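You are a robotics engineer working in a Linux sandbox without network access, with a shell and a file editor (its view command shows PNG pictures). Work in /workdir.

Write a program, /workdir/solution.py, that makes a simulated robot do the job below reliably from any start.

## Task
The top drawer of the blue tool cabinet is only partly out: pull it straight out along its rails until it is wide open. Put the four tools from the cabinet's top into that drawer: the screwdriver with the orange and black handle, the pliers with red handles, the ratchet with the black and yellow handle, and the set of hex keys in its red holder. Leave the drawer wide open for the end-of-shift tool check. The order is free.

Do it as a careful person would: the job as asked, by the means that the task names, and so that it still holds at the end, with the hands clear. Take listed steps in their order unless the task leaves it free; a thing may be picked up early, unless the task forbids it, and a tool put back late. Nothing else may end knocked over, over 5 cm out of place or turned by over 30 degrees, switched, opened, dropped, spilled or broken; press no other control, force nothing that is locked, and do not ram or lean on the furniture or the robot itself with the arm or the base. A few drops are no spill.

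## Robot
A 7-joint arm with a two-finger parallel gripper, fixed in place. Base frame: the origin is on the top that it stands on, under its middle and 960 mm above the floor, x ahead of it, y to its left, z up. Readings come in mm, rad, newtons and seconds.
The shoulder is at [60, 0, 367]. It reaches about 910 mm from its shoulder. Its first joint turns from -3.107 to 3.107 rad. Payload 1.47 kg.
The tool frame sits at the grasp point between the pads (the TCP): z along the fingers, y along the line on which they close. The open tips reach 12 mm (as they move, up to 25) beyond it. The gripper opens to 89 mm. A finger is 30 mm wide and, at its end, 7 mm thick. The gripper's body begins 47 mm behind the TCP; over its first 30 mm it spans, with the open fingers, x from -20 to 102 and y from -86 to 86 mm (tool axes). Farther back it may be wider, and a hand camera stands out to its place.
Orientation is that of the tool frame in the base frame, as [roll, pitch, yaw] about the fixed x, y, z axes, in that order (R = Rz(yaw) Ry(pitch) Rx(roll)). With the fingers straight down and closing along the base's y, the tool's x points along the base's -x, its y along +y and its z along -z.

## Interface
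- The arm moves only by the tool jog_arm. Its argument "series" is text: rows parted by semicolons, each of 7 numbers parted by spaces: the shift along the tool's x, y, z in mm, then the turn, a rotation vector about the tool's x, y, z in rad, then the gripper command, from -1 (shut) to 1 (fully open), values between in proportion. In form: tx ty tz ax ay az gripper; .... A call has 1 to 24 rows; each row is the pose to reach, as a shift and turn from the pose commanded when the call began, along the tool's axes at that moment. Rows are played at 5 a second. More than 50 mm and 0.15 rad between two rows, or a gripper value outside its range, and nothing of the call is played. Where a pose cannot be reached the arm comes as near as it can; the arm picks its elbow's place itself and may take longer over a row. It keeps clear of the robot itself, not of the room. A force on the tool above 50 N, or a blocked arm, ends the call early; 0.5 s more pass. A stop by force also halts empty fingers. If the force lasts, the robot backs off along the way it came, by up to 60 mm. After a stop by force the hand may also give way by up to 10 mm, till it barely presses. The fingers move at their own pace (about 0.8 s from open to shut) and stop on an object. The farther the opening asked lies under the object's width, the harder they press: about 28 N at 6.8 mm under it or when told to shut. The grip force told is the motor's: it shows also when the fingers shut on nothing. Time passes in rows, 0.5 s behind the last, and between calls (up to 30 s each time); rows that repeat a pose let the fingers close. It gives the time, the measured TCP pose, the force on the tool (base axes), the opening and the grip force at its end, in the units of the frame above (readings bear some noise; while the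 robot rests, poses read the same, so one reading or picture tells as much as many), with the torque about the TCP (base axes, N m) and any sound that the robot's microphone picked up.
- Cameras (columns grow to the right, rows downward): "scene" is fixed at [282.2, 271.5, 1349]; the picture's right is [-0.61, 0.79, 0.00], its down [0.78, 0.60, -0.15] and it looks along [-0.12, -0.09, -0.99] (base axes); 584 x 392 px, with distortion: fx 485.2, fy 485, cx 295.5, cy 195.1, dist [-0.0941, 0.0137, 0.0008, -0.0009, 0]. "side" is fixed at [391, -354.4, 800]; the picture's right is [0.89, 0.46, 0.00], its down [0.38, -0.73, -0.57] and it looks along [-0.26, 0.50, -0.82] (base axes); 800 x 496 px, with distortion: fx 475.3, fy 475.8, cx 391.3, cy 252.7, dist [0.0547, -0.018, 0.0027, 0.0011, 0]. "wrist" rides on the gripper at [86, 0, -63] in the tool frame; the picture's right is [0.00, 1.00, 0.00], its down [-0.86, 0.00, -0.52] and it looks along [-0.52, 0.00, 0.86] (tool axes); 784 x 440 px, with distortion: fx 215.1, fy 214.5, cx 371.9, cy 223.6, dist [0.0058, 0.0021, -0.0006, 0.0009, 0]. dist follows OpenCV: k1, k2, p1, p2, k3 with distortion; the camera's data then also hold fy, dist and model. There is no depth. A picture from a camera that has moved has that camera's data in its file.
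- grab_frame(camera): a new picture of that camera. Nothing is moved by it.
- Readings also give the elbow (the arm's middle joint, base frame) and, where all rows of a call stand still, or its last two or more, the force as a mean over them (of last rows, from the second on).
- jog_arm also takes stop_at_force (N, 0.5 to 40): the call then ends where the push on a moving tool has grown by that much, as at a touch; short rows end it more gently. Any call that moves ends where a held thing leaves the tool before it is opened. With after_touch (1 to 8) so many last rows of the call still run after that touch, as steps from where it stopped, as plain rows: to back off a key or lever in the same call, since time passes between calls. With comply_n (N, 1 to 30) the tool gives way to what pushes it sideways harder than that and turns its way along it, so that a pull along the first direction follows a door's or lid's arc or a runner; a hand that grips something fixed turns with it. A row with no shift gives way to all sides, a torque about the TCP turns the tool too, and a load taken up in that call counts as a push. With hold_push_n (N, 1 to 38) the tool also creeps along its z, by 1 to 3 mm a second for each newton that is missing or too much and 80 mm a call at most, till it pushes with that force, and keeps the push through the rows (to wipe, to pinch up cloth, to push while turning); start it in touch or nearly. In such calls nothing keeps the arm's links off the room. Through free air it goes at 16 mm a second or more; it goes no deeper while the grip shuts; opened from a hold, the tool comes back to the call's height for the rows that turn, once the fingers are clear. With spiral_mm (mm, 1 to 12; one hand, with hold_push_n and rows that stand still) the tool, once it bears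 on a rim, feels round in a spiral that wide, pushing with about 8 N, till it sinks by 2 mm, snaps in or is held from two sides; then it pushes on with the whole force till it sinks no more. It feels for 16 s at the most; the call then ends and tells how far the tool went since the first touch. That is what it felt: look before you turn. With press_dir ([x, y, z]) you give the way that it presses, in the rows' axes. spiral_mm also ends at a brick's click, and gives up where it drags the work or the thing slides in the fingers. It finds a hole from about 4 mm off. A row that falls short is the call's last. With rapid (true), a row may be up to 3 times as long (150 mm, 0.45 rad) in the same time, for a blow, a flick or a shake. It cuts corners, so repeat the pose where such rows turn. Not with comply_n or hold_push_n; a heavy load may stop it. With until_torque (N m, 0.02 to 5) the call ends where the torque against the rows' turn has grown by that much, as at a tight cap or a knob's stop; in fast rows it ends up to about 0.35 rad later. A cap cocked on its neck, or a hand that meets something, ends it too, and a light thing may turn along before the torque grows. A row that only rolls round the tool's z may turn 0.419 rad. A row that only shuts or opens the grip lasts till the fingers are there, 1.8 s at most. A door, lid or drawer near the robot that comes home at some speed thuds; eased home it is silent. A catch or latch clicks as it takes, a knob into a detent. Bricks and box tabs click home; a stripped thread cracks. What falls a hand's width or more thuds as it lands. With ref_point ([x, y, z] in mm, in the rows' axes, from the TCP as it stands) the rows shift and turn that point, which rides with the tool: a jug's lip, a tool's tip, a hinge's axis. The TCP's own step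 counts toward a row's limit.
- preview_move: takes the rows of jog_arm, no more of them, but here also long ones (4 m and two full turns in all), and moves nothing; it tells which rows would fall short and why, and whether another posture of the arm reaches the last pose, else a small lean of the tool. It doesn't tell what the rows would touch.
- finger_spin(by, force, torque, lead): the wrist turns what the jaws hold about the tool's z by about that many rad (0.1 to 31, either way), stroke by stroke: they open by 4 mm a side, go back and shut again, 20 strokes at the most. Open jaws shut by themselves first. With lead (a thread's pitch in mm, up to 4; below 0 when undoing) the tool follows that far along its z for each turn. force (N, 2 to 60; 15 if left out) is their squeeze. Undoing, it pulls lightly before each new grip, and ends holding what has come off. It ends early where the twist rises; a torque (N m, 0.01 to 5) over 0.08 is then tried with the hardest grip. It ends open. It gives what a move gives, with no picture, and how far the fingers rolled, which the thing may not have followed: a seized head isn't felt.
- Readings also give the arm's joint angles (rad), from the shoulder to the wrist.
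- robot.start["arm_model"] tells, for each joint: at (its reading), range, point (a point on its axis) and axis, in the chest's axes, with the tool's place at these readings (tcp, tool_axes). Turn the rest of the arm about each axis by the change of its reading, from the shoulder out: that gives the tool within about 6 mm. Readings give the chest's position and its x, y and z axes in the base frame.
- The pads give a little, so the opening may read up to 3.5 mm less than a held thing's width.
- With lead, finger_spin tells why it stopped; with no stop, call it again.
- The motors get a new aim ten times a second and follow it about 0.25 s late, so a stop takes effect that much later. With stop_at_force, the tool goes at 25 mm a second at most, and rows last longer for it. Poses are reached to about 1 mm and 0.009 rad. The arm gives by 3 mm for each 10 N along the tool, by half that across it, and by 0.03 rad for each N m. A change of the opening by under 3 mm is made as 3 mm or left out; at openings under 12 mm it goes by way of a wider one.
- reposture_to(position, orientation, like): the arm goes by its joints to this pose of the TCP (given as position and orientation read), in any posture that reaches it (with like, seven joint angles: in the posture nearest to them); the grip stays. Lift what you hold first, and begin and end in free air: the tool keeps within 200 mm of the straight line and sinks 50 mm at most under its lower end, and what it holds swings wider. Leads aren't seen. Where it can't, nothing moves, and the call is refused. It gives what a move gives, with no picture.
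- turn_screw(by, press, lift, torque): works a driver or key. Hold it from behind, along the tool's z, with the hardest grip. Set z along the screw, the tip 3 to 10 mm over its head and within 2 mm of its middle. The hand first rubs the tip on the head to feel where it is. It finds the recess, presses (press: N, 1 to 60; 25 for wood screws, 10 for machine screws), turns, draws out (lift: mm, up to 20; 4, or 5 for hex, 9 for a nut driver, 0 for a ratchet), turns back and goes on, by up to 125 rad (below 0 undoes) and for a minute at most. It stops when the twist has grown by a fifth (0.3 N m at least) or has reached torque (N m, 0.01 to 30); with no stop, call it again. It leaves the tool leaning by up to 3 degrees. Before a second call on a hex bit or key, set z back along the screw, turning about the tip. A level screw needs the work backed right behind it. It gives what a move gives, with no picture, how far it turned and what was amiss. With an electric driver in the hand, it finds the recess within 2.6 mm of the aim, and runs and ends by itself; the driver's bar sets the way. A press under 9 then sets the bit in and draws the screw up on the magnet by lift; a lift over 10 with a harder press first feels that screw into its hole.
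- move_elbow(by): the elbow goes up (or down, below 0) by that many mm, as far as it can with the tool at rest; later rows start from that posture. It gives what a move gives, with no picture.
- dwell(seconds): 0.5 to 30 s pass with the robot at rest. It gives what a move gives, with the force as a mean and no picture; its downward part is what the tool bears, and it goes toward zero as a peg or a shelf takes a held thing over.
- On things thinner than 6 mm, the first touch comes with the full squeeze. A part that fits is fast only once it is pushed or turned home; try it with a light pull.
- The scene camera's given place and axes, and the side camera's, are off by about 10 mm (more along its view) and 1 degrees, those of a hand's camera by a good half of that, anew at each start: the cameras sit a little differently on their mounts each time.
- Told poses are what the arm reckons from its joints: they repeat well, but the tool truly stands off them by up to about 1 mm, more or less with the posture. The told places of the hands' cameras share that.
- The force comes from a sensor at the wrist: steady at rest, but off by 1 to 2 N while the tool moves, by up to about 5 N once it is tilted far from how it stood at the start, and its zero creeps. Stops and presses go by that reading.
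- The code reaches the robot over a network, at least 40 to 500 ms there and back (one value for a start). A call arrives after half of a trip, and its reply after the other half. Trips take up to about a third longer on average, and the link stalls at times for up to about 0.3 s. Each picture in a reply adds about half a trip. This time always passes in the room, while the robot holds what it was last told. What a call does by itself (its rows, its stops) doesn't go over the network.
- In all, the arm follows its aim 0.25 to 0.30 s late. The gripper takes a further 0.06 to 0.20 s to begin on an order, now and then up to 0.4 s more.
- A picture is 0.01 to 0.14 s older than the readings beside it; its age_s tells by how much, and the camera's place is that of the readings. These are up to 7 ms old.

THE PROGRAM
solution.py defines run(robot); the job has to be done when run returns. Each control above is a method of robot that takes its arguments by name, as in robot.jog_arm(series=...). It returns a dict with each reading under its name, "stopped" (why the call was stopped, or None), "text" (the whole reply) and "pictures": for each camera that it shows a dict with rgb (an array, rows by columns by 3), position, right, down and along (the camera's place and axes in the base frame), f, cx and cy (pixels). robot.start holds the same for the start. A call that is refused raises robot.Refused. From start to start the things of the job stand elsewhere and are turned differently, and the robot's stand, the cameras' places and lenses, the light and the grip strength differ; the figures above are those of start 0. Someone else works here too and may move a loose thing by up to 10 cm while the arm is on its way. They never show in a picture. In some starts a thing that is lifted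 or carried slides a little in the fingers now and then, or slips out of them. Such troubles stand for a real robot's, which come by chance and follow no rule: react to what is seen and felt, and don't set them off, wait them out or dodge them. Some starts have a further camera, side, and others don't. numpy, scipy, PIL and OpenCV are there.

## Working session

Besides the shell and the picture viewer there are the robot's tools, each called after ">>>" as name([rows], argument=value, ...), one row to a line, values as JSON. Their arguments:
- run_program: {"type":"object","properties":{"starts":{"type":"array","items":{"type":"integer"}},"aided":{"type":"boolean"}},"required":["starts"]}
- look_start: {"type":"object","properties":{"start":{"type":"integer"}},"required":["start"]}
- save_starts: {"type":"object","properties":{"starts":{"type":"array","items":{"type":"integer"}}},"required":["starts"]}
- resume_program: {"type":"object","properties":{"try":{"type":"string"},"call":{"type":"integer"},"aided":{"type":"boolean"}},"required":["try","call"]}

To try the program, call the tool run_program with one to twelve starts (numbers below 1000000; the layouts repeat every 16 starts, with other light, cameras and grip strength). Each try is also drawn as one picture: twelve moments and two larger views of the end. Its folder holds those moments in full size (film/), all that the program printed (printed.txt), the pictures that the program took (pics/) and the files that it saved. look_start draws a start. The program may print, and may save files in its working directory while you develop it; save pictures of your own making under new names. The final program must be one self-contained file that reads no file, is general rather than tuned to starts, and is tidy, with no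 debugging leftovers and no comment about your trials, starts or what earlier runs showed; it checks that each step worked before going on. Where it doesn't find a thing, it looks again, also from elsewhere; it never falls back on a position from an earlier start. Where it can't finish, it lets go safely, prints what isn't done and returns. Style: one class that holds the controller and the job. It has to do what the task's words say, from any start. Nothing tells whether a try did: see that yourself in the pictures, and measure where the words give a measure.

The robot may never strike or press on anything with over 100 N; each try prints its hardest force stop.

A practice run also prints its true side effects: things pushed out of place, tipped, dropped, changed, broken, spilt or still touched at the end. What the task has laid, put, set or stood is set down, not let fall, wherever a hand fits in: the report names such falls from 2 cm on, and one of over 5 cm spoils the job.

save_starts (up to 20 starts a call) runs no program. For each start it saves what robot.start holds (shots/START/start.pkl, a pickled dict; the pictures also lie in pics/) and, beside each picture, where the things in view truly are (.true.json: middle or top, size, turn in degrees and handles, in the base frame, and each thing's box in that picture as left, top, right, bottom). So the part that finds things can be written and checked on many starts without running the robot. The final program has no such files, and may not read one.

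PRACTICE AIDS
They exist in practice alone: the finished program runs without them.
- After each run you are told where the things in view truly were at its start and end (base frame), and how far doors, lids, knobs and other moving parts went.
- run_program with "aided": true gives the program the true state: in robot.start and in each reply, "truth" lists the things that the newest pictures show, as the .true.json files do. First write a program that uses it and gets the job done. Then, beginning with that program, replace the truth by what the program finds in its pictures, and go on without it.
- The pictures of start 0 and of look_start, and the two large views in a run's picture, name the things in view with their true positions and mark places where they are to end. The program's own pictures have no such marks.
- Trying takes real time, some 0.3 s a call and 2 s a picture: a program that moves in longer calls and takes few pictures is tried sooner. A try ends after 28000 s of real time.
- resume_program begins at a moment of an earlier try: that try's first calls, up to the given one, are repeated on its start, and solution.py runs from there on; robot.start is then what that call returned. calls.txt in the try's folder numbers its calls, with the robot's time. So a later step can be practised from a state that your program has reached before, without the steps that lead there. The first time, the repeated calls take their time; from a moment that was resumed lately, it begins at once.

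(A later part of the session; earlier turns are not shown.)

```bash
cd /workdir && ls runs/014_start11 runs/014_start11/film; cut -c1-220 runs/014_start11/log.txt | head -260
```

```text
runs/014_start11:
calls.txt
data.pkl
film
film.png
log.txt
pics
printed.txt
solution.py

runs/014_start11/film:
00_0s.png
01_19s.png
02_46s.png
03_75s.png
04_102s.png
05_131s.png
06_174s.png
07_227s.png
08_283s.png
09_358s.png
10_446s.png
11_554s.png
  2 jog_ t7 [ 334 -270  220] q [ 0.6 -0.5 -1.3  2.5 -0.6  0.9 -1.1] F [ 0.   0.  -0.2] w 88.8 
  3 repo t10 [ 333 -270  221] q [-0.8 -0.1 -0.   2.5  0.   0.8 -1.5] F [-0.2  0.   0. ] w 88.8 
  5 jog_ t14 [ 334 -270  220] q [-0.8 -0.1  0.1  2.5  0.   0.8 -0. ] F [ 0.1 -0.1 -0.1] w 88.8 
  7 jog_ t17 [ 334 -270  220] q [-0.9 -0.1  0.1  2.5  0.   0.7  1.5] F [-0.1  0.1  0.1] w 88.8 
  drawer False None 130.0
  drawer True 128.0 130.0
CAB [327.9  44.2] -45.53 mount [-1.1  2.2 11.9] [ 0.02 -0.01 -0.  ]
  10 jog_ t22 [425 143  -1] q [ 0.   0.6  0.2  2.4 -0.7  0.2  1.7] F [0.2 0.  0.1] w 88.8 
  11 jog_ t25 [428 142 -35] q [ 0.2  0.7  0.1  2.3 -0.8  0.1  1.8] F [0.2 0.  0.1] w 88.8 
  12 jog_ t27 [427 142 -35] q [ 0.1  0.7  0.1  2.3 -0.8  0.1  1.8] F [-1.8 -3.4  0. ] w 54.0 mean force: [-0.98, -1.78, 1.13]
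  13 jog_ t34 [538 252 -35] q [ 0.2  1.   0.3  1.8 -0.6  0.5  1.7] F [-3.3 -0.3 -0.2] w 54.0 
  14 jog_ t39 [597 311 -35] q [ 0.2  1.2  0.4  1.4 -0.5  0.7  1.6] F [-1.4 -0.8  0.1] w 54.0 stopped in row 12: TOUCH
  15 jog_ t40 [597 311 -35] q [ 0.2  1.2  0.4  1.4 -0.5  0.7  1.6] F [-0.1 -0.2 -0.2] w 78.0 mean force: [-0.59, -0.33, -0.28]
  16 jog_ t42 [596 311  66] q [ 0.2  0.9  0.4  1.5 -0.5  0.8  1.6] F [ 0.  -0.2 -0.1] w 78.0 
  17 jog_ t43 [596 310 119] q [ 0.2  0.8  0.5  1.5 -0.4  0.9  1.6] F [ 0.3 -0.1 -0.4] w 88.8 
  18 jog_ t45 [498 128 120] q [-0.3  0.4  0.5  2.3 -0.4  0.5  1.4] F [-0.1 -0.1  0. ] w 88.8 
  drawer True 372.0 375.0
  20 jog_ t50 [ 328 -259  222] q [-0.9 -0.2  0.1  2.5  0.   0.8  0. ] F [ 0.  -0.2 -0.2] w 88.8 
  21 see screwdriver 0.68 [ 423. -214.    0.] 43 err -2.0 -0.8 -1.5 truez 15.0 tilt 1
  21 see ratchet 0.75 [ 201. -205.    0.] -31 err 0.5 1.6 -1.5 truez 16.0 tilt 0
  21 see pliers 0.87 [227.  29.   0.] 132 err 2.2 -5.5 -1.5 truez 8.0 tilt 1
  21 see hex keys 0.80 [ 167. -367.    0.] 86 err 2.3 4.7 -0.5 truez 14.0 tilt 0
STOW pliers
  grasp pliers [-2.5 -0.  26.8] [-0.    0.17  3.14] open 77 twist -0.99 
  23 jog_ t59 [326  42 126] q [-0.4 -0.1  0.6  2.9  0.4  0.5  0.6] F [-0.1  0.1  0.1] w 88.8 
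  24 see pliers 0.81 [223.  26.   0.] 134 err 2.4 -0.5 0.5 truez 8.0 tilt 1
  25 preview: row 5 (row 5: joint 4 at its end (1 is at the shoulder); short by 7.0 mm and 0.0 rad; anothe
  grasp pliers [-4.9  0.  28.3] [0.   0.34 3.14] open 77 twist -0.93 
  27 jog_ t62 [226  21  73] q [-0.4 -0.   0.4  3.   0.6  0.4  0.2] F [-0.4 -0.1  0.2] w 78.0 
  28 jog_ t65 [227  22  28] q [-0.5  0.3  0.5  3.   0.6  0.2  0.1] F [-0.5 -0.1 -0.1] w 78.0 
  29 see pliers 0.77 [224.  26.   0.] 133 err 2.4 -1.5 -0.5 truez 8.0 tilt 1
  30 jog_ t68 [227  22  28] q [-0.5  0.3  0.5  3.   0.6  0.2  0.1] F [-0.6  0.6  6.7] w 50.4 mean force: [-0.16, 0.06, 0.87]
  32 jog_ t70 [226  22  73] q [-0.5 -0.   0.5  3.   0.6  0.4  0.2] F [-0.2 -0.1 -1.7] w 50.1 
  33 jog_ t75 [576  34  75] q [-0.2  0.8  0.4  1.7 -0.5  1.1 -0.2] F [0.4 0.2 0.5] w 0.0 heard: thud stopped in row 20: the held thing left the tool; the commanded pose is now the measured one
Looking again: a move ended early (stopped in row 20: the held thing left the tool; the commanded pose is now the measured one).
  34 dwel t77 [576  34  75] q [-0.2  0.8  0.4  1.7 -0.5  1.1 -0.2] F [0.1 0.1 0.5] w 0.0 mean force: [0.16, 0.13, 0.3]
  35 jog_ t79 [576  34  75] q [-0.2  0.8  0.4  1.7 -0.5  1.1 -0.2] F [0.1 0.1 0.2] w 18.0 mean force: [0.18, 0.16, 0.3]
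  36 jog_ t81 [576  34 120] q [-0.2  0.7  0.4  1.7 -0.5  1.1 -0.3] F [ 0.2 -0.2  0. ] w 18.0 
  37 jog_ t85 [ 325 -260  220] q [-0.8 -0.2  0.   2.6  0.   0.7  0. ] F [ 0.  -0.3 -0.2] w 88.8 
  38 see screwdriver 0.71 [ 424. -213.    0.] 43 err -1.0 -0.9 -1.5 truez 15.0 tilt 1
  38 see ratchet 0.77 [ 201. -205.    0.] -31 err 0.5 1.6 -1.5 truez 16.0 tilt 0
  38 see pliers 0.58 [ 165. -332.    0.] 84 err 400.5 256.7 -98.5 truez -100.0 tilt 179
  38 see hex keys 0.79 [ 167. -367.    0.] 86 err 2.3 4.7 -0.5 truez 14.0 tilt 0
STOW screwdriver
  grasp screwdriver [-42.    0.   26.8] [-0.  0. -0.] open 59 twist 1.39 
  40 jog_ t94 [ 394 -242  128] q [-0.7  0.2  0.1  2.5 -0.   0.5 -1.4] F [-0.2  0.   0.1] w 88.8 
  41 see screwdriver 0.77 [ 423. -213.    0.] 43 err -1.0 0.1 -1.5 truez 15.0 tilt 1
  grasp screwdriver [-42.   -0.   26.8] [-0.  0. -0.] open 59 twist 1.39 
  43 jog_ t97 [ 393 -242   71] q [-0.7  0.4  0.1  2.5 -0.1  0.3 -1.3] F [-0.2  0.   0.3] w 58.8 
  44 jog_ t100 [ 392 -242   27] q [-0.7  0.5  0.1  2.4 -0.1  0.2 -1.3] F [0.  0.  0.1] w 58.8 
  45 see screwdriver 0.54 [ 420. -216.    0.] 43 err -6.0 0.3 -1.5 truez 15.0 tilt 1
  46 jog_ t102 [ 392 -242   27] q [-0.7  0.5  0.1  2.4 -0.1  0.2 -1.3] F [-0.5 -0.5  0.4] w 33.3 mean force: [-0.29, -0.36, 0.28]
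  48 jog_ t104 [ 392 -240   72] q [-0.7  0.4  0.1  2.5 -0.1  0.3 -1.3] F [-0.2 -0.1 -0.9] w 33.3 
  49 jog_ t106 [ 466 -138   72] q [-0.5  0.4  0.1  2.4 -0.1  0.4 -1. ] F [ 0.1 -0.5  0. ] w 0.0 stopped in row 6: the held thing left the tool; the commanded pose is now the measured one
Looking again: a move ended early (stopped in row 6: the held thing left the tool; the commanded pose is now the measured one).
  50 dwel t108 [ 466 -138   72] q [-0.5  0.4  0.1  2.4 -0.1  0.4 -1. ] F [-0.2 -0.2 -0.2] w 0.0 mean force: [-0.1, -0.3, -0.16]
  51 jog_ t110 [ 466 -138   72] q [-0.5  0.4  0.1  2.4 -0.1  0.4 -1. ] F [-0.1 -0.4 -0.3] w 18.0 mean force: [-0.09, -0.26, -0.16]
  52 jog_ t111 [ 465 -138  117] q [-0.5  0.3  0.2  2.4 -0.1  0.5 -1. ] F [ 0.2 -0.4 -0.5] w 18.0 
  53 jog_ t115 [ 325 -259  221] q [-0.7 -0.2 -0.1  2.6 -0.   0.8  0. ] F [-0.2  0.1 -0.1] w 88.8 
  54 see screwdriver 0.63 [ 459. -131.    0.] 29 err -0.6 -2.4 -4.5 truez 14.0 tilt 98
  54 see ratchet 0.75 [ 202. -205.    0.] -31 err 1.5 1.6 -1.5 truez 16.0 tilt 0
  54 see pliers 0.58 [ 165. -334.    0.] 84 err 400.6 257.9 -98.5 truez -100.0 tilt 179
  54 see hex keys 0.79 [ 167. -368.    0.] 86 err 2.1 5.3 -0.5 truez 14.0 tilt 0
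STOW ratchet
  grasp ratchet [37.   0.  27.1] [-0.  0.  0.] open 40 twist 0.38 
  56 jog_ t122 [ 234 -224  127] q [-0.7 -0.1 -0.2  2.9 -0.1  0.4 -0.3] F [-0.2 -0.1  0. ] w 88.8 
  57 see ratchet 0.79 [ 201. -206.    0.] -31 err 0.5 0.6 -1.5 truez 16.0 tilt 0
  grasp ratchet [37.  -0.  27.1] [-0.  0.  0.] open 40 twist 0.38 
  59 jog_ t125 [ 233 -225   72] q [-0.7  0.1 -0.2  2.9  0.2  0.1 -0.5] F [-0.2 -0.2 -0.1] w 39.9 
  60 jog_ t128 [ 234 -225   28] q [-0.9  0.4  0.1  2.8  0.3 -0.1 -0.6] F [ 0.  -0.3  0. ] w 39.9 
  61 see ratchet 0.55 [ 202. -205.    0.] -30 err 1.5 1.6 -0.5 truez 16.0 tilt 0
  62 jog_ t131 [ 234 -225   27] q [-0.9  0.4  0.1  2.8  0.3 -0.1 -0.6] F [-0.1  0.3  3.6] w 15.6 mean force: [-0.02, 0.08, 0.99]
slide ratchet True
  64 jog_ t134 [ 238 -227   27] q [-0.9  0.4  0.   2.8  0.3 -0.1 -0.6] F [ 0.3 -1.   0.1] w 15.6 stopped in row 2: TOUCH
  65 jog_ t135 [ 238 -227   27] q [-0.9  0.4  0.   2.8  0.3 -0.1 -0.6] F [ 0.  -0.1  0. ] w 33.6 mean force: [-0.06, -0.26, 0.02]
  66 jog_ t137 [ 238 -227   72] q [-0.7  0.1 -0.1  2.9  0.2  0.1 -0.5] F [ 0.  -0.3 -0.1] w 33.6 
  67 jog_ t138 [ 238 -227  119] q [-0.7 -0.1 -0.3  2.9 -0.1  0.3 -0.3] F [-0.1 -0.3 -0.3] w 88.8 
  68 jog_ t140 [ 325 -259  221] q [-0.6 -0.2 -0.2  2.6 -0.   0.7  0.1] F [ 0.2 -0.4  0. ] w 88.8 
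  69 see screwdriver 0.60 [ 458. -132.    0.] 29 err -1.6 -3.1 -4.5 truez 14.0 tilt 98
  69 see ratchet 0.77 [ 207. -207.    0.] -31 err 1.3 1.3 -0.5 truez 16.0 tilt 0
  69 see pliers 0.59 [ 165. -332.    0.] 84 err 400.5 256.7 -98.5 truez -100.0 tilt 179
  69 see hex keys 0.81 [ 167. -367.    0.] 86 err 2.3 4.7 -0.5 truez 14.0 tilt 0
STOW hex keys
  grasp hex keys [ 0.  -0.8 40.5] [-0.13  0.    3.14] open 63 twist -0.35 
  71 jog_ t150 [ 168 -368  140] q [-0.9  0.1 -0.4  2.5 -0.1  0.6  0.5] F [-0.1 -0.2  0.3] w 88.8 
  72 see hex keys 0.84 [ 173. -367.    0.] 86 err 3.2 -0.3 -0.5 truez 14.0 tilt 0
  grasp hex keys [ 0.  -0.8 40.5] [-0.13  0.    3.14] open 63 twist -0.36 
  74 jog_ t152 [ 173 -366   86] q [-0.9  0.3 -0.3  2.5 -0.1  0.4  0.5] F [ 0.2  0.2 -0.1] w 62.7 
  75 jog_ t155 [ 174 -367   41] q [-0.9  0.5 -0.3  2.5  0.   0.3  0.4] F [-0.1 -0.3  0.2] w 62.7 
  76 see hex keys 0.81 [ 172. -366.    0.] 86 err 4.2 0.7 -0.5 truez 14.0 tilt 0
  77 jog_ t158 [ 174 -367   41] q [-0.9  0.5 -0.3  2.5  0.   0.3  0.5] F [0.  0.3 0.1] w 37.2 mean force: [-0.16, -0.18, 0.25]
  79 jog_ t160 [ 173 -367   85] q [-0.9  0.3 -0.3  2.5 -0.   0.4  0.5] F [ 0.  -0.5 -1.8] w 37.2 
  80 jog_ t165 [519 -33  84] q [-0.3  0.4  0.2  2.3 -0.5  0.4  0. ] F [-0.2 -0.4 -2.3] w 37.2 
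  81 jog_ t168 [592  30 -22] q [-0.1  0.9  0.2  1.9 -0.7  0.3 -0.1] F [ 0.1 -0.2 -2. ] w 37.2 
  82 jog_ t170 [592  31 -59] q [-0.1  1.   0.1  1.8 -0.8  0.3 -0.1] F [-0.7 -0.3 -0.1] w 36.0 stopped in row 6: TOUCH
  83 jog_ t172 [591  30 -59] q [-0.1  1.   0.1  1.9 -0.8  0.3 -0.1] F [ 0.  -0.2  0. ] w 54.3 mean force: [-0.09, -0.24, -0.42]
  84 jog_ t173 [591  31 -14] q [-0.1  0.9  0.2  1.9 -0.7  0.4 -0.1] F [-0.2 -0.2 -0.4] w 54.3 
  85 jog_ t174 [591  31  62] q [-0.2  0.7  0.3  2.  -0.6  0.5 -0.2] F [-0.3 -0.7 -0.3] w 88.5 
  86 see hex keys 0.76 [ 591.   29. -108.] -137 err 3.1 -2.2 -0.5 truez -86.0 tilt 10
  87 jog_ t177 [591  31 121] q [-0.3  0.5  0.4  2.1 -0.5  0.6 -0.3] F [-0.1 -0.4 -0.2] w 88.5 
  88 jog_ t181 [ 325 -260  220] q [-0.8 -0.2  0.   2.5  0.   0.8  0. ] F [-0.1 -0.3 -0.2] w 88.5 
  89 see screwdriver 0.60 [ 459. -131.    0.] 29 err -0.6 -2.4 -4.5 truez 14.0 tilt 98
  89 see ratchet 0.75 [ 207. -207.    0.] -32 err 1.3 1.3 -1.5 truez 16.0 tilt 0
  89 see pliers 0.24 [ 473. -114.    0.] -178 err 81.5 55.1 -0.5 truez -100.0 tilt 179
  90 jog_ t187 [ 369 -196  199] q [-0.6 -0.1  0.   2.6 -0.   0.7 -0.8] F [ 0.  -0.1 -0.1] w 88.5 
  91 see pliers 0.12 [-101.   76.    0.] 88 err 645.0 -165.4 -94.5 truez -100.0 tilt 179
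  92 jog_ t191 [498 127 121] q [-0.1  0.4  0.4  2.3 -0.2  0.5  1.3] F [ 0.  -0.2  0.2] w 88.5 
  93 see pliers 0.25 [ 549.  -34. -108.] -170 err 1.7 -21.2 7.5 truez -100.0 tilt 179
  94 jog_ t196 [562  92 120] q [-0.4  0.5  0.6  2.1 -0.5  0.7  0. ] F [ 0.2 -0.2  0.5] w 88.5 
  95 see pliers 0.60 [ 547.  -38. -108.] -174 err 3.9 -16.8 3.5 truez -100.0 tilt 179
STOW pliers
Looking again: there was no room to grip the pliers.
  96 jog_ t201 [561  91 165] q [-0.4  0.4  0.6  2.1 -0.4  0.7 -0.1] F [-0.2 -0.2 -0.1] w 88.5 
  97 jog_ t204 [ 327 -261  220] q [-1.  -0.2  0.2  2.5  0.   0.8 -0. ] F [ 0.4  0.5 -0.3] w 88.5 
  98 see screwdriver 0.64 [ 459. -131.    0.] 29 err -0.6 -2.4 -4.5 truez 14.0 tilt 98
  98 see ratchet 0.77 [ 207. -207.    0.] -31 err 1.3 1.3 -0.5 truez 16.0 tilt 0
  98 see pliers 0.24 [ 473. -114.    0.] -178 err 81.5 55.1 -0.5 truez -100.0 tilt 179
  99 jog_ t211 [ 369 -196  199] q [-0.8 -0.1  0.2  2.6  0.   0.7 -0.8] F [-0.1 -0.2 -0.1] w 88.5 
  100 see pliers 0.12 [-101.   75.    0.] 89 err 644.3 -164.2 -93.5 truez -100.0 tilt 179
  101 jog_ t215 [500 126 121] q [-0.2  0.4  0.5  2.3 -0.4  0.5  1.3] F [ 0.4 -0.5  0.4] w 88.5 
  102 see pliers 0.26 [ 549.  -32. -108.] -167 err 1.0 -23.3 10.5 truez -100.0 tilt 179
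  103 jog_ t220 [562  92 121] q [-0.5  0.6  0.7  2.1 -0.6  0.7  0.1] F [0.3 0.  0.4] w 88.5 
  104 see pliers 0.59 [ 548.  -38. -108.] -174 err 2.9 -16.8 3.5 truez -100.0 tilt 179
STOW screwdriver
  grasp screwdriver [-42.    0.   26.8] [-0.  0.  0.] open 59 twist 0.91 
  106 jog_ t224 [ 422 -153  125] q [-1.3  0.2  0.8  2.5 -0.4  0.5 -0.6] F [-0.2 -0.1  0. ] w 88.5 
  107 see screwdriver 0.77 [ 457. -132.    0.] 29 err -2.6 -2.3 -4.5 truez 14.0 tilt 98
  grasp screwdriver [-42.    0.   26.8] [-0.  0.  0.] open 59 twist 0.92 
  109 jog_ t227 [ 421 -153   72] q [-1.1  0.4  0.6  2.5 -0.7  0.4 -0.4] F [ 0.  -0.3  0.1] w 58.5 
  110 jog_ t230 [ 420 -154   27] q [-0.9  0.6  0.4  2.4 -0.8  0.3 -0.3] F [-0.1 -0.4  0.2] w 58.5 
  111 see screwdriver 0.63 [ 448. -139.    0.] 29 err -13.7 -2.4 -4.5 truez 14.0 tilt 98
  112 jog_ t232 [ 420 -153   27] q [-0.9  0.6  0.4  2.4 -0.8  0.3 -0.3] F [-0.3 -0.7  0.8] w 30.9 mean force: [-0.21, -0.56, 0.5]
  114 jog_ t234 [ 420 -153   72] q [-1.1  0.4  0.6  2.5 -0.7  0.4 -0.4] F [-0.1 -0.3 -1.3] w 30.9 
  115 jog_ t238 [504  58 -37] q [-0.4  0.9  0.4  2.1 -1.   0.3  0.1] F [ 0.  -0.5 -1.1] w 30.9 
  116 jog_ t241 [505  60 -81] q [-0.3  1.   0.3  2.  -1.1  0.3  0.1] F [-0.7  0.   0.9] w 30.9 stopped in row 7: TOUCH
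  117 jog_ t243 [505  59 -81] q [-0.3  1.   0.3  2.  -1.1  0.3  0.1] F [ 0.  -0.3  0.2] w 48.9 mean force: [-0.14, -0.08, 0.17]
  118 jog_ t244 [504  59 -36] q [-0.4  0.9  0.4  2.1 -1.   0.3  0.1] F [-0.2 -0.3  0.1] w 48.9 
  119 jog_ t246 [504  60  49] q [-0.5  0.6  0.6  2.2 -0.8  0.5 -0.1] F [-0.1 -0.1 -0.1] w 88.8 
  120 see screwdriver 0.67 [ 539.   89. -108.] 45 err -0.7 -3.1 -3.5 truez -95.0 tilt 79
  120 see hex keys 0.77 [ 596.   26. -108.] -135 err 2.1 3.8 1.5 truez -86.0 tilt 10
  121 jog_ t249 [505  59 120] q [-0.7  0.5  0.8  2.3 -0.6  0.6 -0.2] F [ 0.1 -0.4  0.2] w 88.8 
  122 jog_ t253 [ 325 -260  220] q [-1.4 -0.2  0.6  2.6  0.2  0.8 -0.1] F [-0.2 -0.3  0.4] w 88.8 
  123 repo t255 [ 324 -260  220] q [-0.8 -0.2 -0.   2.6  0.   0.8  0. ] F [ 0.1 -0.3 -0.1] w 88.8 
  124 see ratchet 0.77 [ 206. -206.    0.] -32 err 0.6 1.2 -1.5 truez 16.0 tilt 0
  124 see pliers 0.29 [ 483. -119.    0.] -173 err 71.6 60.7 4.5 truez -100.0 tilt 179
  125 jog_ t260 [ 369 -196  200] q [-0.6 -0.1  0.   2.6 -0.   0.7 -0.8] F [ 0.1 -0.4  0. ] w 88.8 
  126 see pliers 0.12 [-100.   79.    0.] 88 err 644.0 -167.5 -94.5 truez -100.0 tilt 179
  127 jog_ t264 [499 128 122] q [-0.   0.3  0.3  2.3 -0.2  0.5  1.2] F [-0.1  0.6 -0.2] w 88.8 
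  128 see pliers 0.26 [ 549.  -34. -108.] -170 err 1.7 -21.2 7.5 truez -100.0 tilt 179
  129 jog_ t269 [562  91 120] q [-0.3  0.5  0.5  2.1 -0.4  0.7 -0. ] F [ 0.1 -0.2 -0.1] w 88.8 
  130 see pliers 0.59 [ 547.  -38. -108.] -174 err 3.9 -16.8 3.5 truez -100.0 tilt 179
STOW ratchet
  grasp ratchet [37.   0.  27.1] [-0.  0.  0.] open 40 twist 0.35 
  132 jog_ t274 [ 237 -226  125] q [-1.  -0.1  0.1  2.9  0.   0.4 -0.4] F [ 0.  -0.1  0. ] w 88.8 
  133 see ratchet 0.79 [ 206. -207.    0.] -32 err 0.6 0.2 -1.5 truez 16.0 tilt 0
  grasp ratchet [37.   0.  27.1] [-0.  0.  0.] open 40 twist 0.36 
  135 jog_ t277 [ 238 -226   73] q [-1.   0.1  0.1  2.9 -0.1  0.1 -0.3] F [-0.4 -0.8  0.1] w 39.9 
  136 jog_ t279 [ 237 -226   26] q [-0.9  0.4 -0.   2.8 -0.2 -0.1 -0.2] F [ 0.1 -0.3  0.3] w 39.9 
  137 see ratchet 0.56 [ 207. -207.    0.] -31 err 1.6 1.2 -0.5 truez 16.0 tilt 0
  138 jog_ t282 [ 237 -226   26] q [-0.9  0.4 -0.   2.8 -0.2 -0.1 -0.2] F [0.3 0.3 0.1] w 15.6 mean force: [0.27, -0.11, 0.22]
slide ratchet True
  140 jog_ t288 [ 301 -254   28] q [-0.9  0.4  0.   2.6 -0.1  0.1 -0.2] F [-0.1 -0.2  0.1] w 15.6 
  141 jog_ t290 [ 302 -254   28] q [-0.9  0.4  0.   2.6 -0.1  0.1 -0.2] F [-0.1 -0.1  0.1] w 33.6 mean force: [-0.13, -0.23, -0.24]
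  142 jog_ t291 [ 302 -253   72] q [-0.9  0.3  0.1  2.7 -0.1  0.2 -0.2] F [ 0.  -0.3  0. ] w 33.6 
  143 jog_ t293 [ 302 -253  120] q [-0.9  0.1  0.1  2.7 -0.   0.4 -0.2] F [ 0.1 -0.3 -0.2] w 88.5 
  144 jog_ t294 [ 326 -260  220] q [-0.9 -0.2  0.1  2.6  0.   0.8  0. ] F [-0.2 -0.1 -0.1] w 88.5 
  145 see ratchet 0.81 [ 270. -235.    0.] -33 err 0.0 0.5 -1.5 truez 16.0 tilt 0
  145 see pliers 0.28 [ 483. -119.    0.] -174 err 71.9 60.2 3.5 truez -100.0 tilt 179
  146 jog_ t300 [ 368 -196  200] q [-0.7 -0.1  0.1  2.6  0.   0.7 -0.8] F [-0.1 -0.2 -0.1] w 88.5 
  147 see pliers 0.12 [ 366. -313.    0.] 134 err 198.3 248.2 -48.5 truez -100.0 tilt 179
  148 jog_ t304 [498 127 121] q [-0.2  0.4  0.4  2.3 -0.3  0.5  1.3] F [-0.1 -0.6  0.2] w 88.5 
  149 see pliers 0.26 [ 548.  -33. -108.] -168 err 1.8 -22.2 9.5 truez -100.0 tilt 179
  150 jog_ t309 [562  91 120] q [-0.4  0.6  0.6  2.1 -0.5  0.7  0. ] F [ 0.1 -0.3  0.4] w 88.5 
  151 see pliers 0.60 [ 547.  -38. -108.] -175 err 3.9 -16.8 2.5 truez -100.0 tilt 179
STOW pliers
  grasp pliers [22.9  0.  25.5] [0.   0.   3.14] open 71 twist 0.18 DRAG
  153 jog_ t313 [524 -41  18] q [-0.5  0.7  0.4  2.2 -0.7  0.4  0.3] F [-0.2 -0.2 -0.1] w 88.5 
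  154 see pliers 0.54 [ 546.  -36. -108.] -176 err 4.0 -18.8 1.5 truez -100.0 tilt 179
  grasp pliers [22.9  0.  25.5] [0.   0.   3.14] open 71 twist 0.16 DRAG
  156 jog_ t316 [525 -38 -37] q [-0.4  0.8  0.2  2.1 -0.7  0.3  0.4] F [ 0.4 -0.4  0.4] w 71.7 
  157 jog_ t319 [523 -38 -82] q [-0.3  1.   0.2  2.  -0.7  0.2  0.4] F [0.  0.1 0.4] w 71.7 
  158 see pliers 0.45 [ 544.  -38. -108.] -176 err 6.9 -17.7 1.5 truez -100.0 tilt 179
  159 jog_ t322 [523 -38 -82] q [-0.4  1.   0.2  2.  -0.7  0.2  0.4] F [ 1.8 -0.3  2.7] w 45.9 mean force: [0.68, -0.07, 1.68]
slide pliers False
Looking again: there was no clear way for the pliers.
  160 dwel t324 [523 -38 -82] q [-0.4  1.   0.2  2.  -0.7  0.2  0.4] F [ 1.7 -0.2  2.8] w 45.9 mean force: [1.7, -0.22, 2.8]
  161 jog_ t326 [522 -38 -83] q [-0.4  1.   0.2  2.  -0.7  0.2  0.4] F [-0.1 -0.1  0.1] w 63.9 mean force: [0.56, -0.27, 0.95]
  162 jog_ t327 [522 -38 -38] q [-0.4  0.8  0.2  2.1 -0.7  0.3  0.4] F [-0.4 -0.4  0.3] w 63.9 
  163 jog_ t329 [522 -38 121] q [-0.7  0.4  0.6  2.3 -0.4  0.6  0.1] F [-0.1 -0.3  0. ] w 88.8 
  164 jog_ t332 [ 326 -260  220] q [-1.1 -0.2  0.4  2.5  0.1  0.8 -0.1] F [ 0.2 -0.1  0. ] w 88.8 
  165 see ratchet 0.81 [ 270. -235.    0.] -32 err 0.0 0.5 -0.5 truez 16.0 tilt 0
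  165 see pliers 0.15 [ 475. -153.    0.] -176 err 92.3 88.8 -4.5 truez -100.0 tilt 179
  166 jog_ t337 [ 368 -197  200] q [-0.9 -0.1  0.4  2.6  0.1  0.7 -0.8] F [-0.2 -0.1  0.1] w 88.8 
  167 see pliers 0.11 [ 366. -313.    0.] 134 err 224.6 230.0 -54.5 truez -100.0 tilt 179
  168 jog_ t342 [499 128 120] q [-0.3  0.4  0.6  2.3 -0.4  0.6  1.4] F [ 0.1 -0.3  0.2] w 88.8 
  169 see pliers 0.26 [ 548.  -36. -108.] -171 err 1.4 -15.6 0.5 truez -100.0 tilt 179
  170 jog_ t346 [562  92 121] q [-0.6  0.6  0.8  2.  -0.7  0.7  0.1] F [-0.5  0.  -0.1] w 88.8 
  171 see pliers 0.78 [ 548.  -36. -108.] -171 err 1.9 -15.4 0.5 truez -100.0 tilt 179
STOW ratchet
  grasp ratchet [37.  -0.  27.1] [-0.  0.  0.] open 40 twist 0.26 
  173 jog_ t352 [ 302 -255  126] q [-1.5  0.1  0.7  2.7 -0.1  0.4 -0.2] F [ 0.  -0.3  0.1] w 88.8 
  174 see ratchet 0.80 [ 270. -235.    0.] -32 err 0.0 0.5 -0.5 truez 16.0 tilt 0
  grasp ratchet [37.  -0.  27.1] [-0.  0.  0.] open 40 twist 0.26 
  176 jog_ t355 [ 302 -254   72] q [-1.4  0.3  0.5  2.6 -0.5  0.3  0.1] F [-0.1 -0.1  0.2] w 39.9 
  177 jog_ t358 [ 302 -254   28] q [-1.2  0.5  0.2  2.6 -0.7  0.1  0.3] F [-0.1 -0.1  0.3] w 39.9 
  178 see ratchet 0.58 [ 272. -236.    0.] -32 err 2.0 0.5 -0.5 truez 16.0 tilt 0
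  179 jog_ t362 [ 302 -254   28] q [-1.2  0.5  0.2  2.6 -0.7  0.1  0.3] F [-1.   0.1  3.6] w 15.6 mean force: [-0.49, -0.36, 0.84]
  181 jog_ t364 [ 302 -253   72] q [-1.4  0.3  0.5  2.6 -0.5  0.3  0.1] F [-0.2  0.1 -2.2] w 15.6 
  182 jog_ t369 [502 173  50] q [-0.4  0.7  0.7  2.1 -0.9  0.6  0.2] F [-0.1 -0.1 -2.2] w 15.3 
  183 jog_ t370 [504 173 -30] q [-0.2  0.9  0.5  2.  -1.   0.5  0.3] F [ 0.1 -0.1  0.1] w 0.0 stopped in row 4: the held thing left the tool; the commanded pose is now the measured one
Looking again: a move ended early (stopped in row 4: the held thing left the tool; the commanded pose is now the measured one).
  184 dwel t372 [504 173 -30] q [-0.2  0.9  0.5  2.  -1.   0.5  0.3] F [-0.1 -0.1  0.1] w 0.0 mean force: [0.0, -0.2, 0.11]
  185 jog_ t374 [504 173 -30] q [-0.2  0.9  0.5  2.  -1.   0.5  0.3] F [ 0.1 -0.2  0.2] w 18.0 mean force: [0.0, -0.2, 0.09]
  186 jog_ t375 [504 173  15] q [-0.3  0.8  0.6  2.1 -1.   0.5  0.3] F [-0.2  0.   0. ] w 18.0 
  187 jog_ t377 [504 173 119] q [-0.5  0.6  0.9  2.2 -0.7  0.7  0.1] F [ 0.   0.  -0.2] w 88.5 
  188 jog_ t381 [ 326 -259  222] q [-1.5 -0.2  0.8  2.5  0.2  0.8 -0.1] F [ 0.  -0.1  0.2] w 88.5 
  189 repo t384 [ 326 -259  222] q [-0.8 -0.2 -0.   2.6 -0.   0.8  0. ] F [0.1 0.  0.1] w 88.5 
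  190 see ratchet 0.38 [-72. -80.   0.] -11 err -529.8 234.8 -56.5 truez -92.0 tilt 0
  190 see pliers 0.17 [ 476. -153.    0.] -174 err 91.3 88.9 -2.5 truez -100.0 tilt 179
  191 jog_ t390 [ 368 -196  200] q [-0.6 -0.1  0.   2.6 -0.   0.7 -0.8] F [-0.3 -0.3  0.3] w 88.5 
  192 see ratchet 0.32 [ 46. 218.   0.] 73 err -233.5 357.4 27.5 truez -92.0 tilt 0
  192 see pliers 0.12 [-99.  74.   0.] 88 err 623.9 -225.6 -100.5 truez -100.0 tilt 179
  193 jog_ t395 [498 128 121] q [-0.   0.3  0.3  2.3 -0.2  0.5  1.2] F [ 0.  -0.5  0.2] w 88.5 
  194 see ratchet 0.71 [ 464.  139. -108.] 45 err 0.0 1.1 -0.5 truez -92.0 tilt 0
  194 see pliers 0.26 [ 549.  -36. -108.] -170 err 0.4 -15.7 1.5 truez -100.0 tilt 179
  195 jog_ t401 [562  91 120] q [-0.3  0.5  0.5  2.1 -0.4  0.6 -0.1] F [-0.1 -0.1 -0.1] w 88.5 
  196 see pliers 0.78 [ 548.  -36. -108.] -171 err 1.4 -15.6 0.5 truez -100.0 tilt 179
STOW ratchet
  grasp ratchet [37.   0.  27.1] [-0.  0. -0.] open 40 twist 0.43 
  198 jog_ t405 [490 166  19] q [-0.1  0.7  0.4  2.2 -0.7  0.4  0.1] F [-0.1  0.1  0.1] w 88.5 
  199 see ratchet 0.66 [ 465.  140. -108.] 45 err 1.0 1.1 -0.5 truez -92.0 tilt 0
  grasp ratchet [37.   0.  27.1] [-0.  0. -0.] open 40 twist 0.43 
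  201 jog_ t408 [491 165 -36] q [ 0.   0.8  0.3  2.1 -0.8  0.3  0.2] F [ 0.  -0.1  0. ] w 39.9 
  202 jog_ t410 [491 166 -80] q [ 0.1  1.   0.2  2.  -0.8  0.2  0.2] F [-0.1 -0.1  0.2] w 39.9 
  203 see ratchet 0.58 [ 467.  142. -108.] 45 err 4.0 1.1 -0.5 truez -92.0 tilt 0
  204 jog_ t413 [491 166 -80] q [ 0.1  1.   0.2  2.  -0.8  0.2  0.2] F [ 0.1 -0.8  0.7] w 15.6 mean force: [-0.12, -0.49, 0.39]
  206 jog_ t415 [490 166 -37] q [ 0.   0.8  0.3  2.1 -0.8  0.3  0.1] F [-0.2 -0.1 -2.1] w 15.6 
  207 jog_ t416 [504 174 -35] q [ 0.   0.9  0.3  2.1 -0.7  0.3  0.1] F [-0.2 -0.1 -2.2] w 15.6 
  208 jog_ t420 [504 174 -80] q [ 0.1  1.   0.2  2.  -0.8  0.3  0.2] F [-0.2  0.  -2. ] w 15.6 stopped in row 7: TOUCH
  209 jog_ t421 [504 174 -80] q [ 0.1  1.   0.2  2.  -0.8  0.3  0.2] F [-0.1 -0.1  0.2] w 33.6 mean force: [-0.18, -0.17, -0.27]
  210 jog_ t422 [503 173 -35] q [ 0.   0.9  0.3  2.1 -0.7  0.3  0.1] F [-0.1 -0.2  0.2] w 33.6 
  211 jog_ t424 [504 174  50] q [-0.1  0.6  0.4  2.2 -0.6  0.5  0. ] F [-0.2 -0.3  0.3] w 88.8 
  212 see screwdriver 0.73 [ 537.   87. -108.] 47 err -3.5 -3.2 -1.5 truez -95.0 tilt 79
  212 see ratchet 0.68 [ 477.  149. -108.] 44 err 1.2 1.1 -0.5 truez -92.0 tilt 0
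  212 see hex keys 0.66 [ 598.   21. -108.] -131 err 5.1 7.8 5.5 truez -86.0 tilt 10
  213 jog_ t429 [504 174 120] q [-0.2  0.5  0.6  2.2 -0.4  0.6 -0.1] F [ 0.1 -0.2  0.7] w 88.5 
  214 jog_ t432 [ 325 -260  222] q [-1.  -0.2  0.2  2.6  0.   0.8 -0. ] F [-0.2 -0.2  0. ] w 88.8 
  215 see pliers 0.17 [ 476. -153.    0.] -174 err 91.3 88.9 -2.5 truez -100.0 tilt 179
  216 jog_ t437 [ 368 -196  200] q [-0.8 -0.1  0.2  2.6  0.   0.7 -0.8] F [-0.6 -0.3  0.4] w 88.8 
  217 see pliers 0.12 [-100.   79.    0.] 88 err 624.4 -230.0 -100.5 truez -100.0 tilt 179
  218 jog_ t441 [498 128 121] q [-0.2  0.4  0.5  2.3 -0.3  0.5  1.3] F [-0.2 -0.5  0.4] w 88.5 
  219 see pliers 0.26 [ 548.  -36. -108.] -171 err 1.4 -15.6 0.5 truez -100.0 tilt 179
  220 jog_ t446 [562  91 121] q [-0.5  0.6  0.7  2.1 -0.6  0.7  0.1] F [-0.3 -0.3  0.1] w 88.8 
  221 see pliers 0.78 [ 548.  -36. -108.] -171 err 1.4 -15.6 0.5 truez -100.0 tilt 179
STOW pliers
  grasp pliers [ 0.  -5.  24.6] [0.   0.   3.14] open 71 twist 0.23 
  223 jog_ t450 [547 -30  17] q [-0.5  0.8  0.4  2.1 -0.7  0.4  0.2] F [-0.6 -0.1  0.6] w 88.8 
  224 see pliers 0.83 [ 549.  -35. -108.] -172 err 0.4 -16.7 -0.5 truez -100.0 tilt 179
  grasp pliers [ 0.  -5.  24.6] [0.   0.   3.14] open 71 twist 0.21 
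  226 jog_ t453 [548 -31 -39] q [-0.4  0.9  0.3  2.  -0.7  0.3  0.3] F [-0.3 -0.2  0. ] w 71.7 
```

```bash
cd /workdir && cut -c1-220 runs/014_start11/log.txt | sed -n '260,400p'; cat runs/014_start11/printed.txt | tail -30
```

```text
  226 jog_ t453 [548 -31 -39] q [-0.4  0.9  0.3  2.  -0.7  0.3  0.3] F [-0.3 -0.2  0. ] w 71.7 
  227 jog_ t455 [548 -28 -52] q [-0.4  0.9  0.3  2.  -0.7  0.3  0.3] F [-0.2  0.2  0.1] w 71.7 stopped in row 3: TOUCH
Looking again: the fingers met something on their way down to the pliers.
  228 jog_ t456 [548 -29  -7] q [-0.5  0.8  0.3  2.1 -0.7  0.4  0.3] F [0. 0. 0.] w 71.7 
  229 jog_ t458 [548 -29 120] q [-0.6  0.5  0.6  2.2 -0.4  0.6  0.1] F [-0.5 -0.5  0.3] w 88.8 
  230 jog_ t462 [ 326 -260  219] q [-1.2 -0.2  0.4  2.5  0.1  0.8 -0.1] F [-0.2 -0.3  0.2] w 88.8 
  231 see pliers 0.15 [ 475. -153.    0.] -176 err 92.3 88.8 -4.5 truez -100.0 tilt 179
  232 jog_ t467 [ 368 -198  200] q [-1.  -0.1  0.4  2.6  0.1  0.7 -0.8] F [-0.2 -0.3  0.2] w 88.8 
  233 see pliers 0.11 [-98.  73.   0.] 88 err 622.9 -224.5 -100.5 truez -100.0 tilt 179
  234 jog_ t471 [500 127 121] q [-0.3  0.4  0.6  2.3 -0.4  0.6  1.4] F [-0.1 -0.2  0.2] w 88.8 
  235 see pliers 0.39 [ 540.   -6. -108.] -144 err 4.8 -46.1 27.5 truez -100.0 tilt 179
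  236 jog_ t476 [562  92 120] q [-0.6  0.6  0.8  2.  -0.7  0.7  0.1] F [-0.1 -0.2  0.4] w 88.8 
  237 see pliers 0.83 [ 548.  -35. -108.] -171 err 1.9 -16.4 0.5 truez -100.0 tilt 179
STOW pliers
  grasp pliers [-0.  -0.  24.6] [0.   0.   3.14] open 77 twist 0.24 
  239 jog_ t480 [547 -34  16] q [-0.6  0.8  0.5  2.1 -0.8  0.5  0.3] F [-0.3 -0.2 -0.1] w 88.8 
  240 see pliers 0.78 [ 550.  -35. -108.] -172 err -0.1 -16.4 -0.5 truez -100.0 tilt 179
  grasp pliers [ 0.  -5.  24.6] [0.   0.   3.14] open 71 twist 0.21 
  242 jog_ t483 [550 -30 -38] q [-0.5  0.9  0.4  2.  -0.9  0.4  0.4] F [ 0.3 -0.1  0.3] w 71.7 
  243 jog_ t484 [549 -30 -55] q [-0.5  1.   0.4  2.  -0.9  0.4  0.4] F [-0.2  0.   1. ] w 72.0 stopped in row 4: TOUCH
Looking again: the fingers met something on their way down to the pliers.
  244 jog_ t486 [548 -30 -10] q [-0.6  0.9  0.4  2.  -0.8  0.4  0.4] F [-0.1 -0.2  0.2] w 71.7 
  245 jog_ t488 [549 -30 120] q [-0.8  0.5  0.7  2.1 -0.6  0.7  0.2] F [ 0.   0.2 -0.2] w 88.8 
  246 jog_ t491 [ 326 -260  220] q [-1.4 -0.2  0.6  2.5  0.2  0.8 -0.1] F [-0.1 -0.3 -0.1] w 88.8 
  247 repo t493 [ 327 -260  220] q [-0.8 -0.2 -0.   2.5 -0.   0.8  0. ] F [-0.1 -0.1  0.1] w 88.8 
  248 see pliers 0.16 [ 475. -153.    0.] -176 err 92.3 88.8 -4.5 truez -100.0 tilt 179
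  249 jog_ t498 [ 368 -197  201] q [-0.6 -0.1  0.   2.6 -0.   0.7 -0.8] F [-0.1 -0.5  0. ] w 88.8 
  250 see pliers 0.12 [-98.  76.   0.] 88 err 622.7 -227.5 -100.5 truez -100.0 tilt 179
  251 jog_ t503 [498 129 121] q [-0.   0.3  0.3  2.3 -0.2  0.5  1.2] F [0.1 0.  0.1] w 88.8 
  252 see pliers 0.33 [ 540.   -7. -108.] -145 err 5.1 -45.5 26.5 truez -100.0 tilt 179
  253 jog_ t508 [561  90 121] q [-0.3  0.5  0.5  2.1 -0.4  0.6 -0. ] F [-0.3 -0.1 -0.1] w 88.8 
  254 see pliers 0.82 [ 548.  -36. -108.] -171 err 1.9 -15.4 0.5 truez -100.0 tilt 179
STOW pliers
  grasp pliers [ 0.  -5.  24.6] [0.   0.   3.14] open 71 twist 0.23 
  256 jog_ t513 [547 -29  17] q [-0.4  0.7  0.3  2.1 -0.5  0.4  0.1] F [-0.2 -0.2  0.1] w 88.8 
  257 see pliers 0.80 [ 549.  -34. -108.] -173 err 1.0 -17.4 -1.5 truez -100.0 tilt 179
  grasp pliers [ 0.  -5.  24.6] [0.   0.   3.14] open 71 twist 0.19 
  259 jog_ t516 [547 -28 -39] q [-0.3  0.9  0.2  2.  -0.5  0.3  0.2] F [ 0.  -0.1  0.2] w 71.7 
  260 jog_ t517 [548 -29 -56] q [-0.3  0.9  0.2  2.  -0.5  0.3  0.2] F [-0.3 -0.3 -0.3] w 71.7 stopped in row 4: TOUCH
Looking again: the fingers met something on their way down to the pliers.
  261 jog_ t519 [548 -29 -10] q [-0.3  0.8  0.2  2.1 -0.5  0.3  0.2] F [-0.5 -0.7  0. ] w 71.7 
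  262 jog_ t521 [548 -29 120] q [-0.5  0.4  0.4  2.2 -0.3  0.6  0. ] F [ 0.1 -0.5 -0.1] w 88.8 
  263 jog_ t523 [ 325 -260  220] q [-0.9 -0.2  0.1  2.5  0.   0.8 -0. ] F [ 0.  -0.3 -0.1] w 88.8 
  264 see pliers 0.16 [ 476. -154.    0.] -174 err 91.4 89.9 -2.5 truez -100.0 tilt 179
  265 jog_ t528 [ 369 -196  199] q [-0.7 -0.1  0.1  2.6  0.   0.7 -0.8] F [ 0.  -0.1  0.1] w 88.8 
  266 see pliers 0.11 [-101.   78.    0.] 88 err 625.4 -230.0 -100.5 truez -100.0 tilt 179
  267 jog_ t533 [499 126 121] q [-0.2  0.4  0.5  2.3 -0.3  0.5  1.3] F [0. 0. 0.] w 88.8 
  268 see pliers 0.39 [ 541.   -6. -108.] -145 err 3.9 -46.6 26.5 truez -100.0 tilt 179
  269 jog_ t538 [561  92 120] q [-0.5  0.6  0.7  2.1 -0.6  0.7  0.1] F [-0.2 -0.1  0.1] w 88.8 
  270 see pliers 0.83 [ 549.  -36. -108.] -171 err 0.9 -15.4 0.5 truez -100.0 tilt 179
STOW pliers
  grasp pliers [ 0.  -5.  24.6] [0.   0.   3.14] open 71 twist 0.23 
  272 jog_ t542 [548 -30  15] q [-0.5  0.8  0.4  2.1 -0.7  0.4  0.2] F [-0.1 -0.2  0.2] w 88.8 
  273 see pliers 0.79 [ 549.  -35. -108.] -172 err 0.9 -16.4 -0.5 truez -100.0 tilt 179
  grasp pliers [ 0.  -5.  24.6] [0.   0.   3.14] open 71 twist 0.21 
  275 jog_ t545 [548 -31 -38] q [-0.4  0.9  0.3  2.  -0.7  0.3  0.3] F [ 0.1 -0.2  0.2] w 71.7 
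  276 jog_ t547 [548 -30 -56] q [-0.4  0.9  0.3  2.  -0.7  0.3  0.3] F [0.  0.2 1. ] w 72.0 stopped in row 4: TOUCH
Looking again: the fingers met something on their way down to the pliers.
  277 jog_ t549 [548 -30 -11] q [-0.4  0.8  0.3  2.  -0.7  0.4  0.3] F [ 0.2 -0.5  0.1] w 71.7 
  278 jog_ t551 [548 -30 120] q [-0.6  0.5  0.6  2.2 -0.4  0.6  0.1] F [ 0.  -0.2 -0.1] w 88.8 
  279 jog_ t554 [499 128 119] q [-0.2  0.4  0.5  2.3 -0.3  0.5  1.3] F [-0.3 -0.2 -0.3] w 88.8 
  drawer True 372.0 375.0
All four tools are in the drawer.
cpu 103.8
CAB [327.9  44.2] -45.53 mount [-1.1  2.2 11.9] [ 0.02 -0.01 -0.  ]
Looking again: a move ended early (stopped in row 20: the held thing left the tool; the commanded pose is now the measured one).
Looking again: a move ended early (stopped in row 6: the held thing left the tool; the commanded pose is now the measured one).
slide ratchet True
Looking again: there was no room to grip the pliers.
slide ratchet True
slide pliers False
Looking again: there was no clear way for the pliers.
Looking again: a move ended early (stopped in row 4: the held thing left the tool; the commanded pose is now the measured one).
Looking again: the fingers met something on their way down to the pliers.
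Looking again: the fingers met something on their way down to the pliers.
Looking again: the fingers met something on their way down to the pliers.
Looking again: the fingers met something on their way down to the pliers.
All four tools are in the drawer.
cpu 103.8
```

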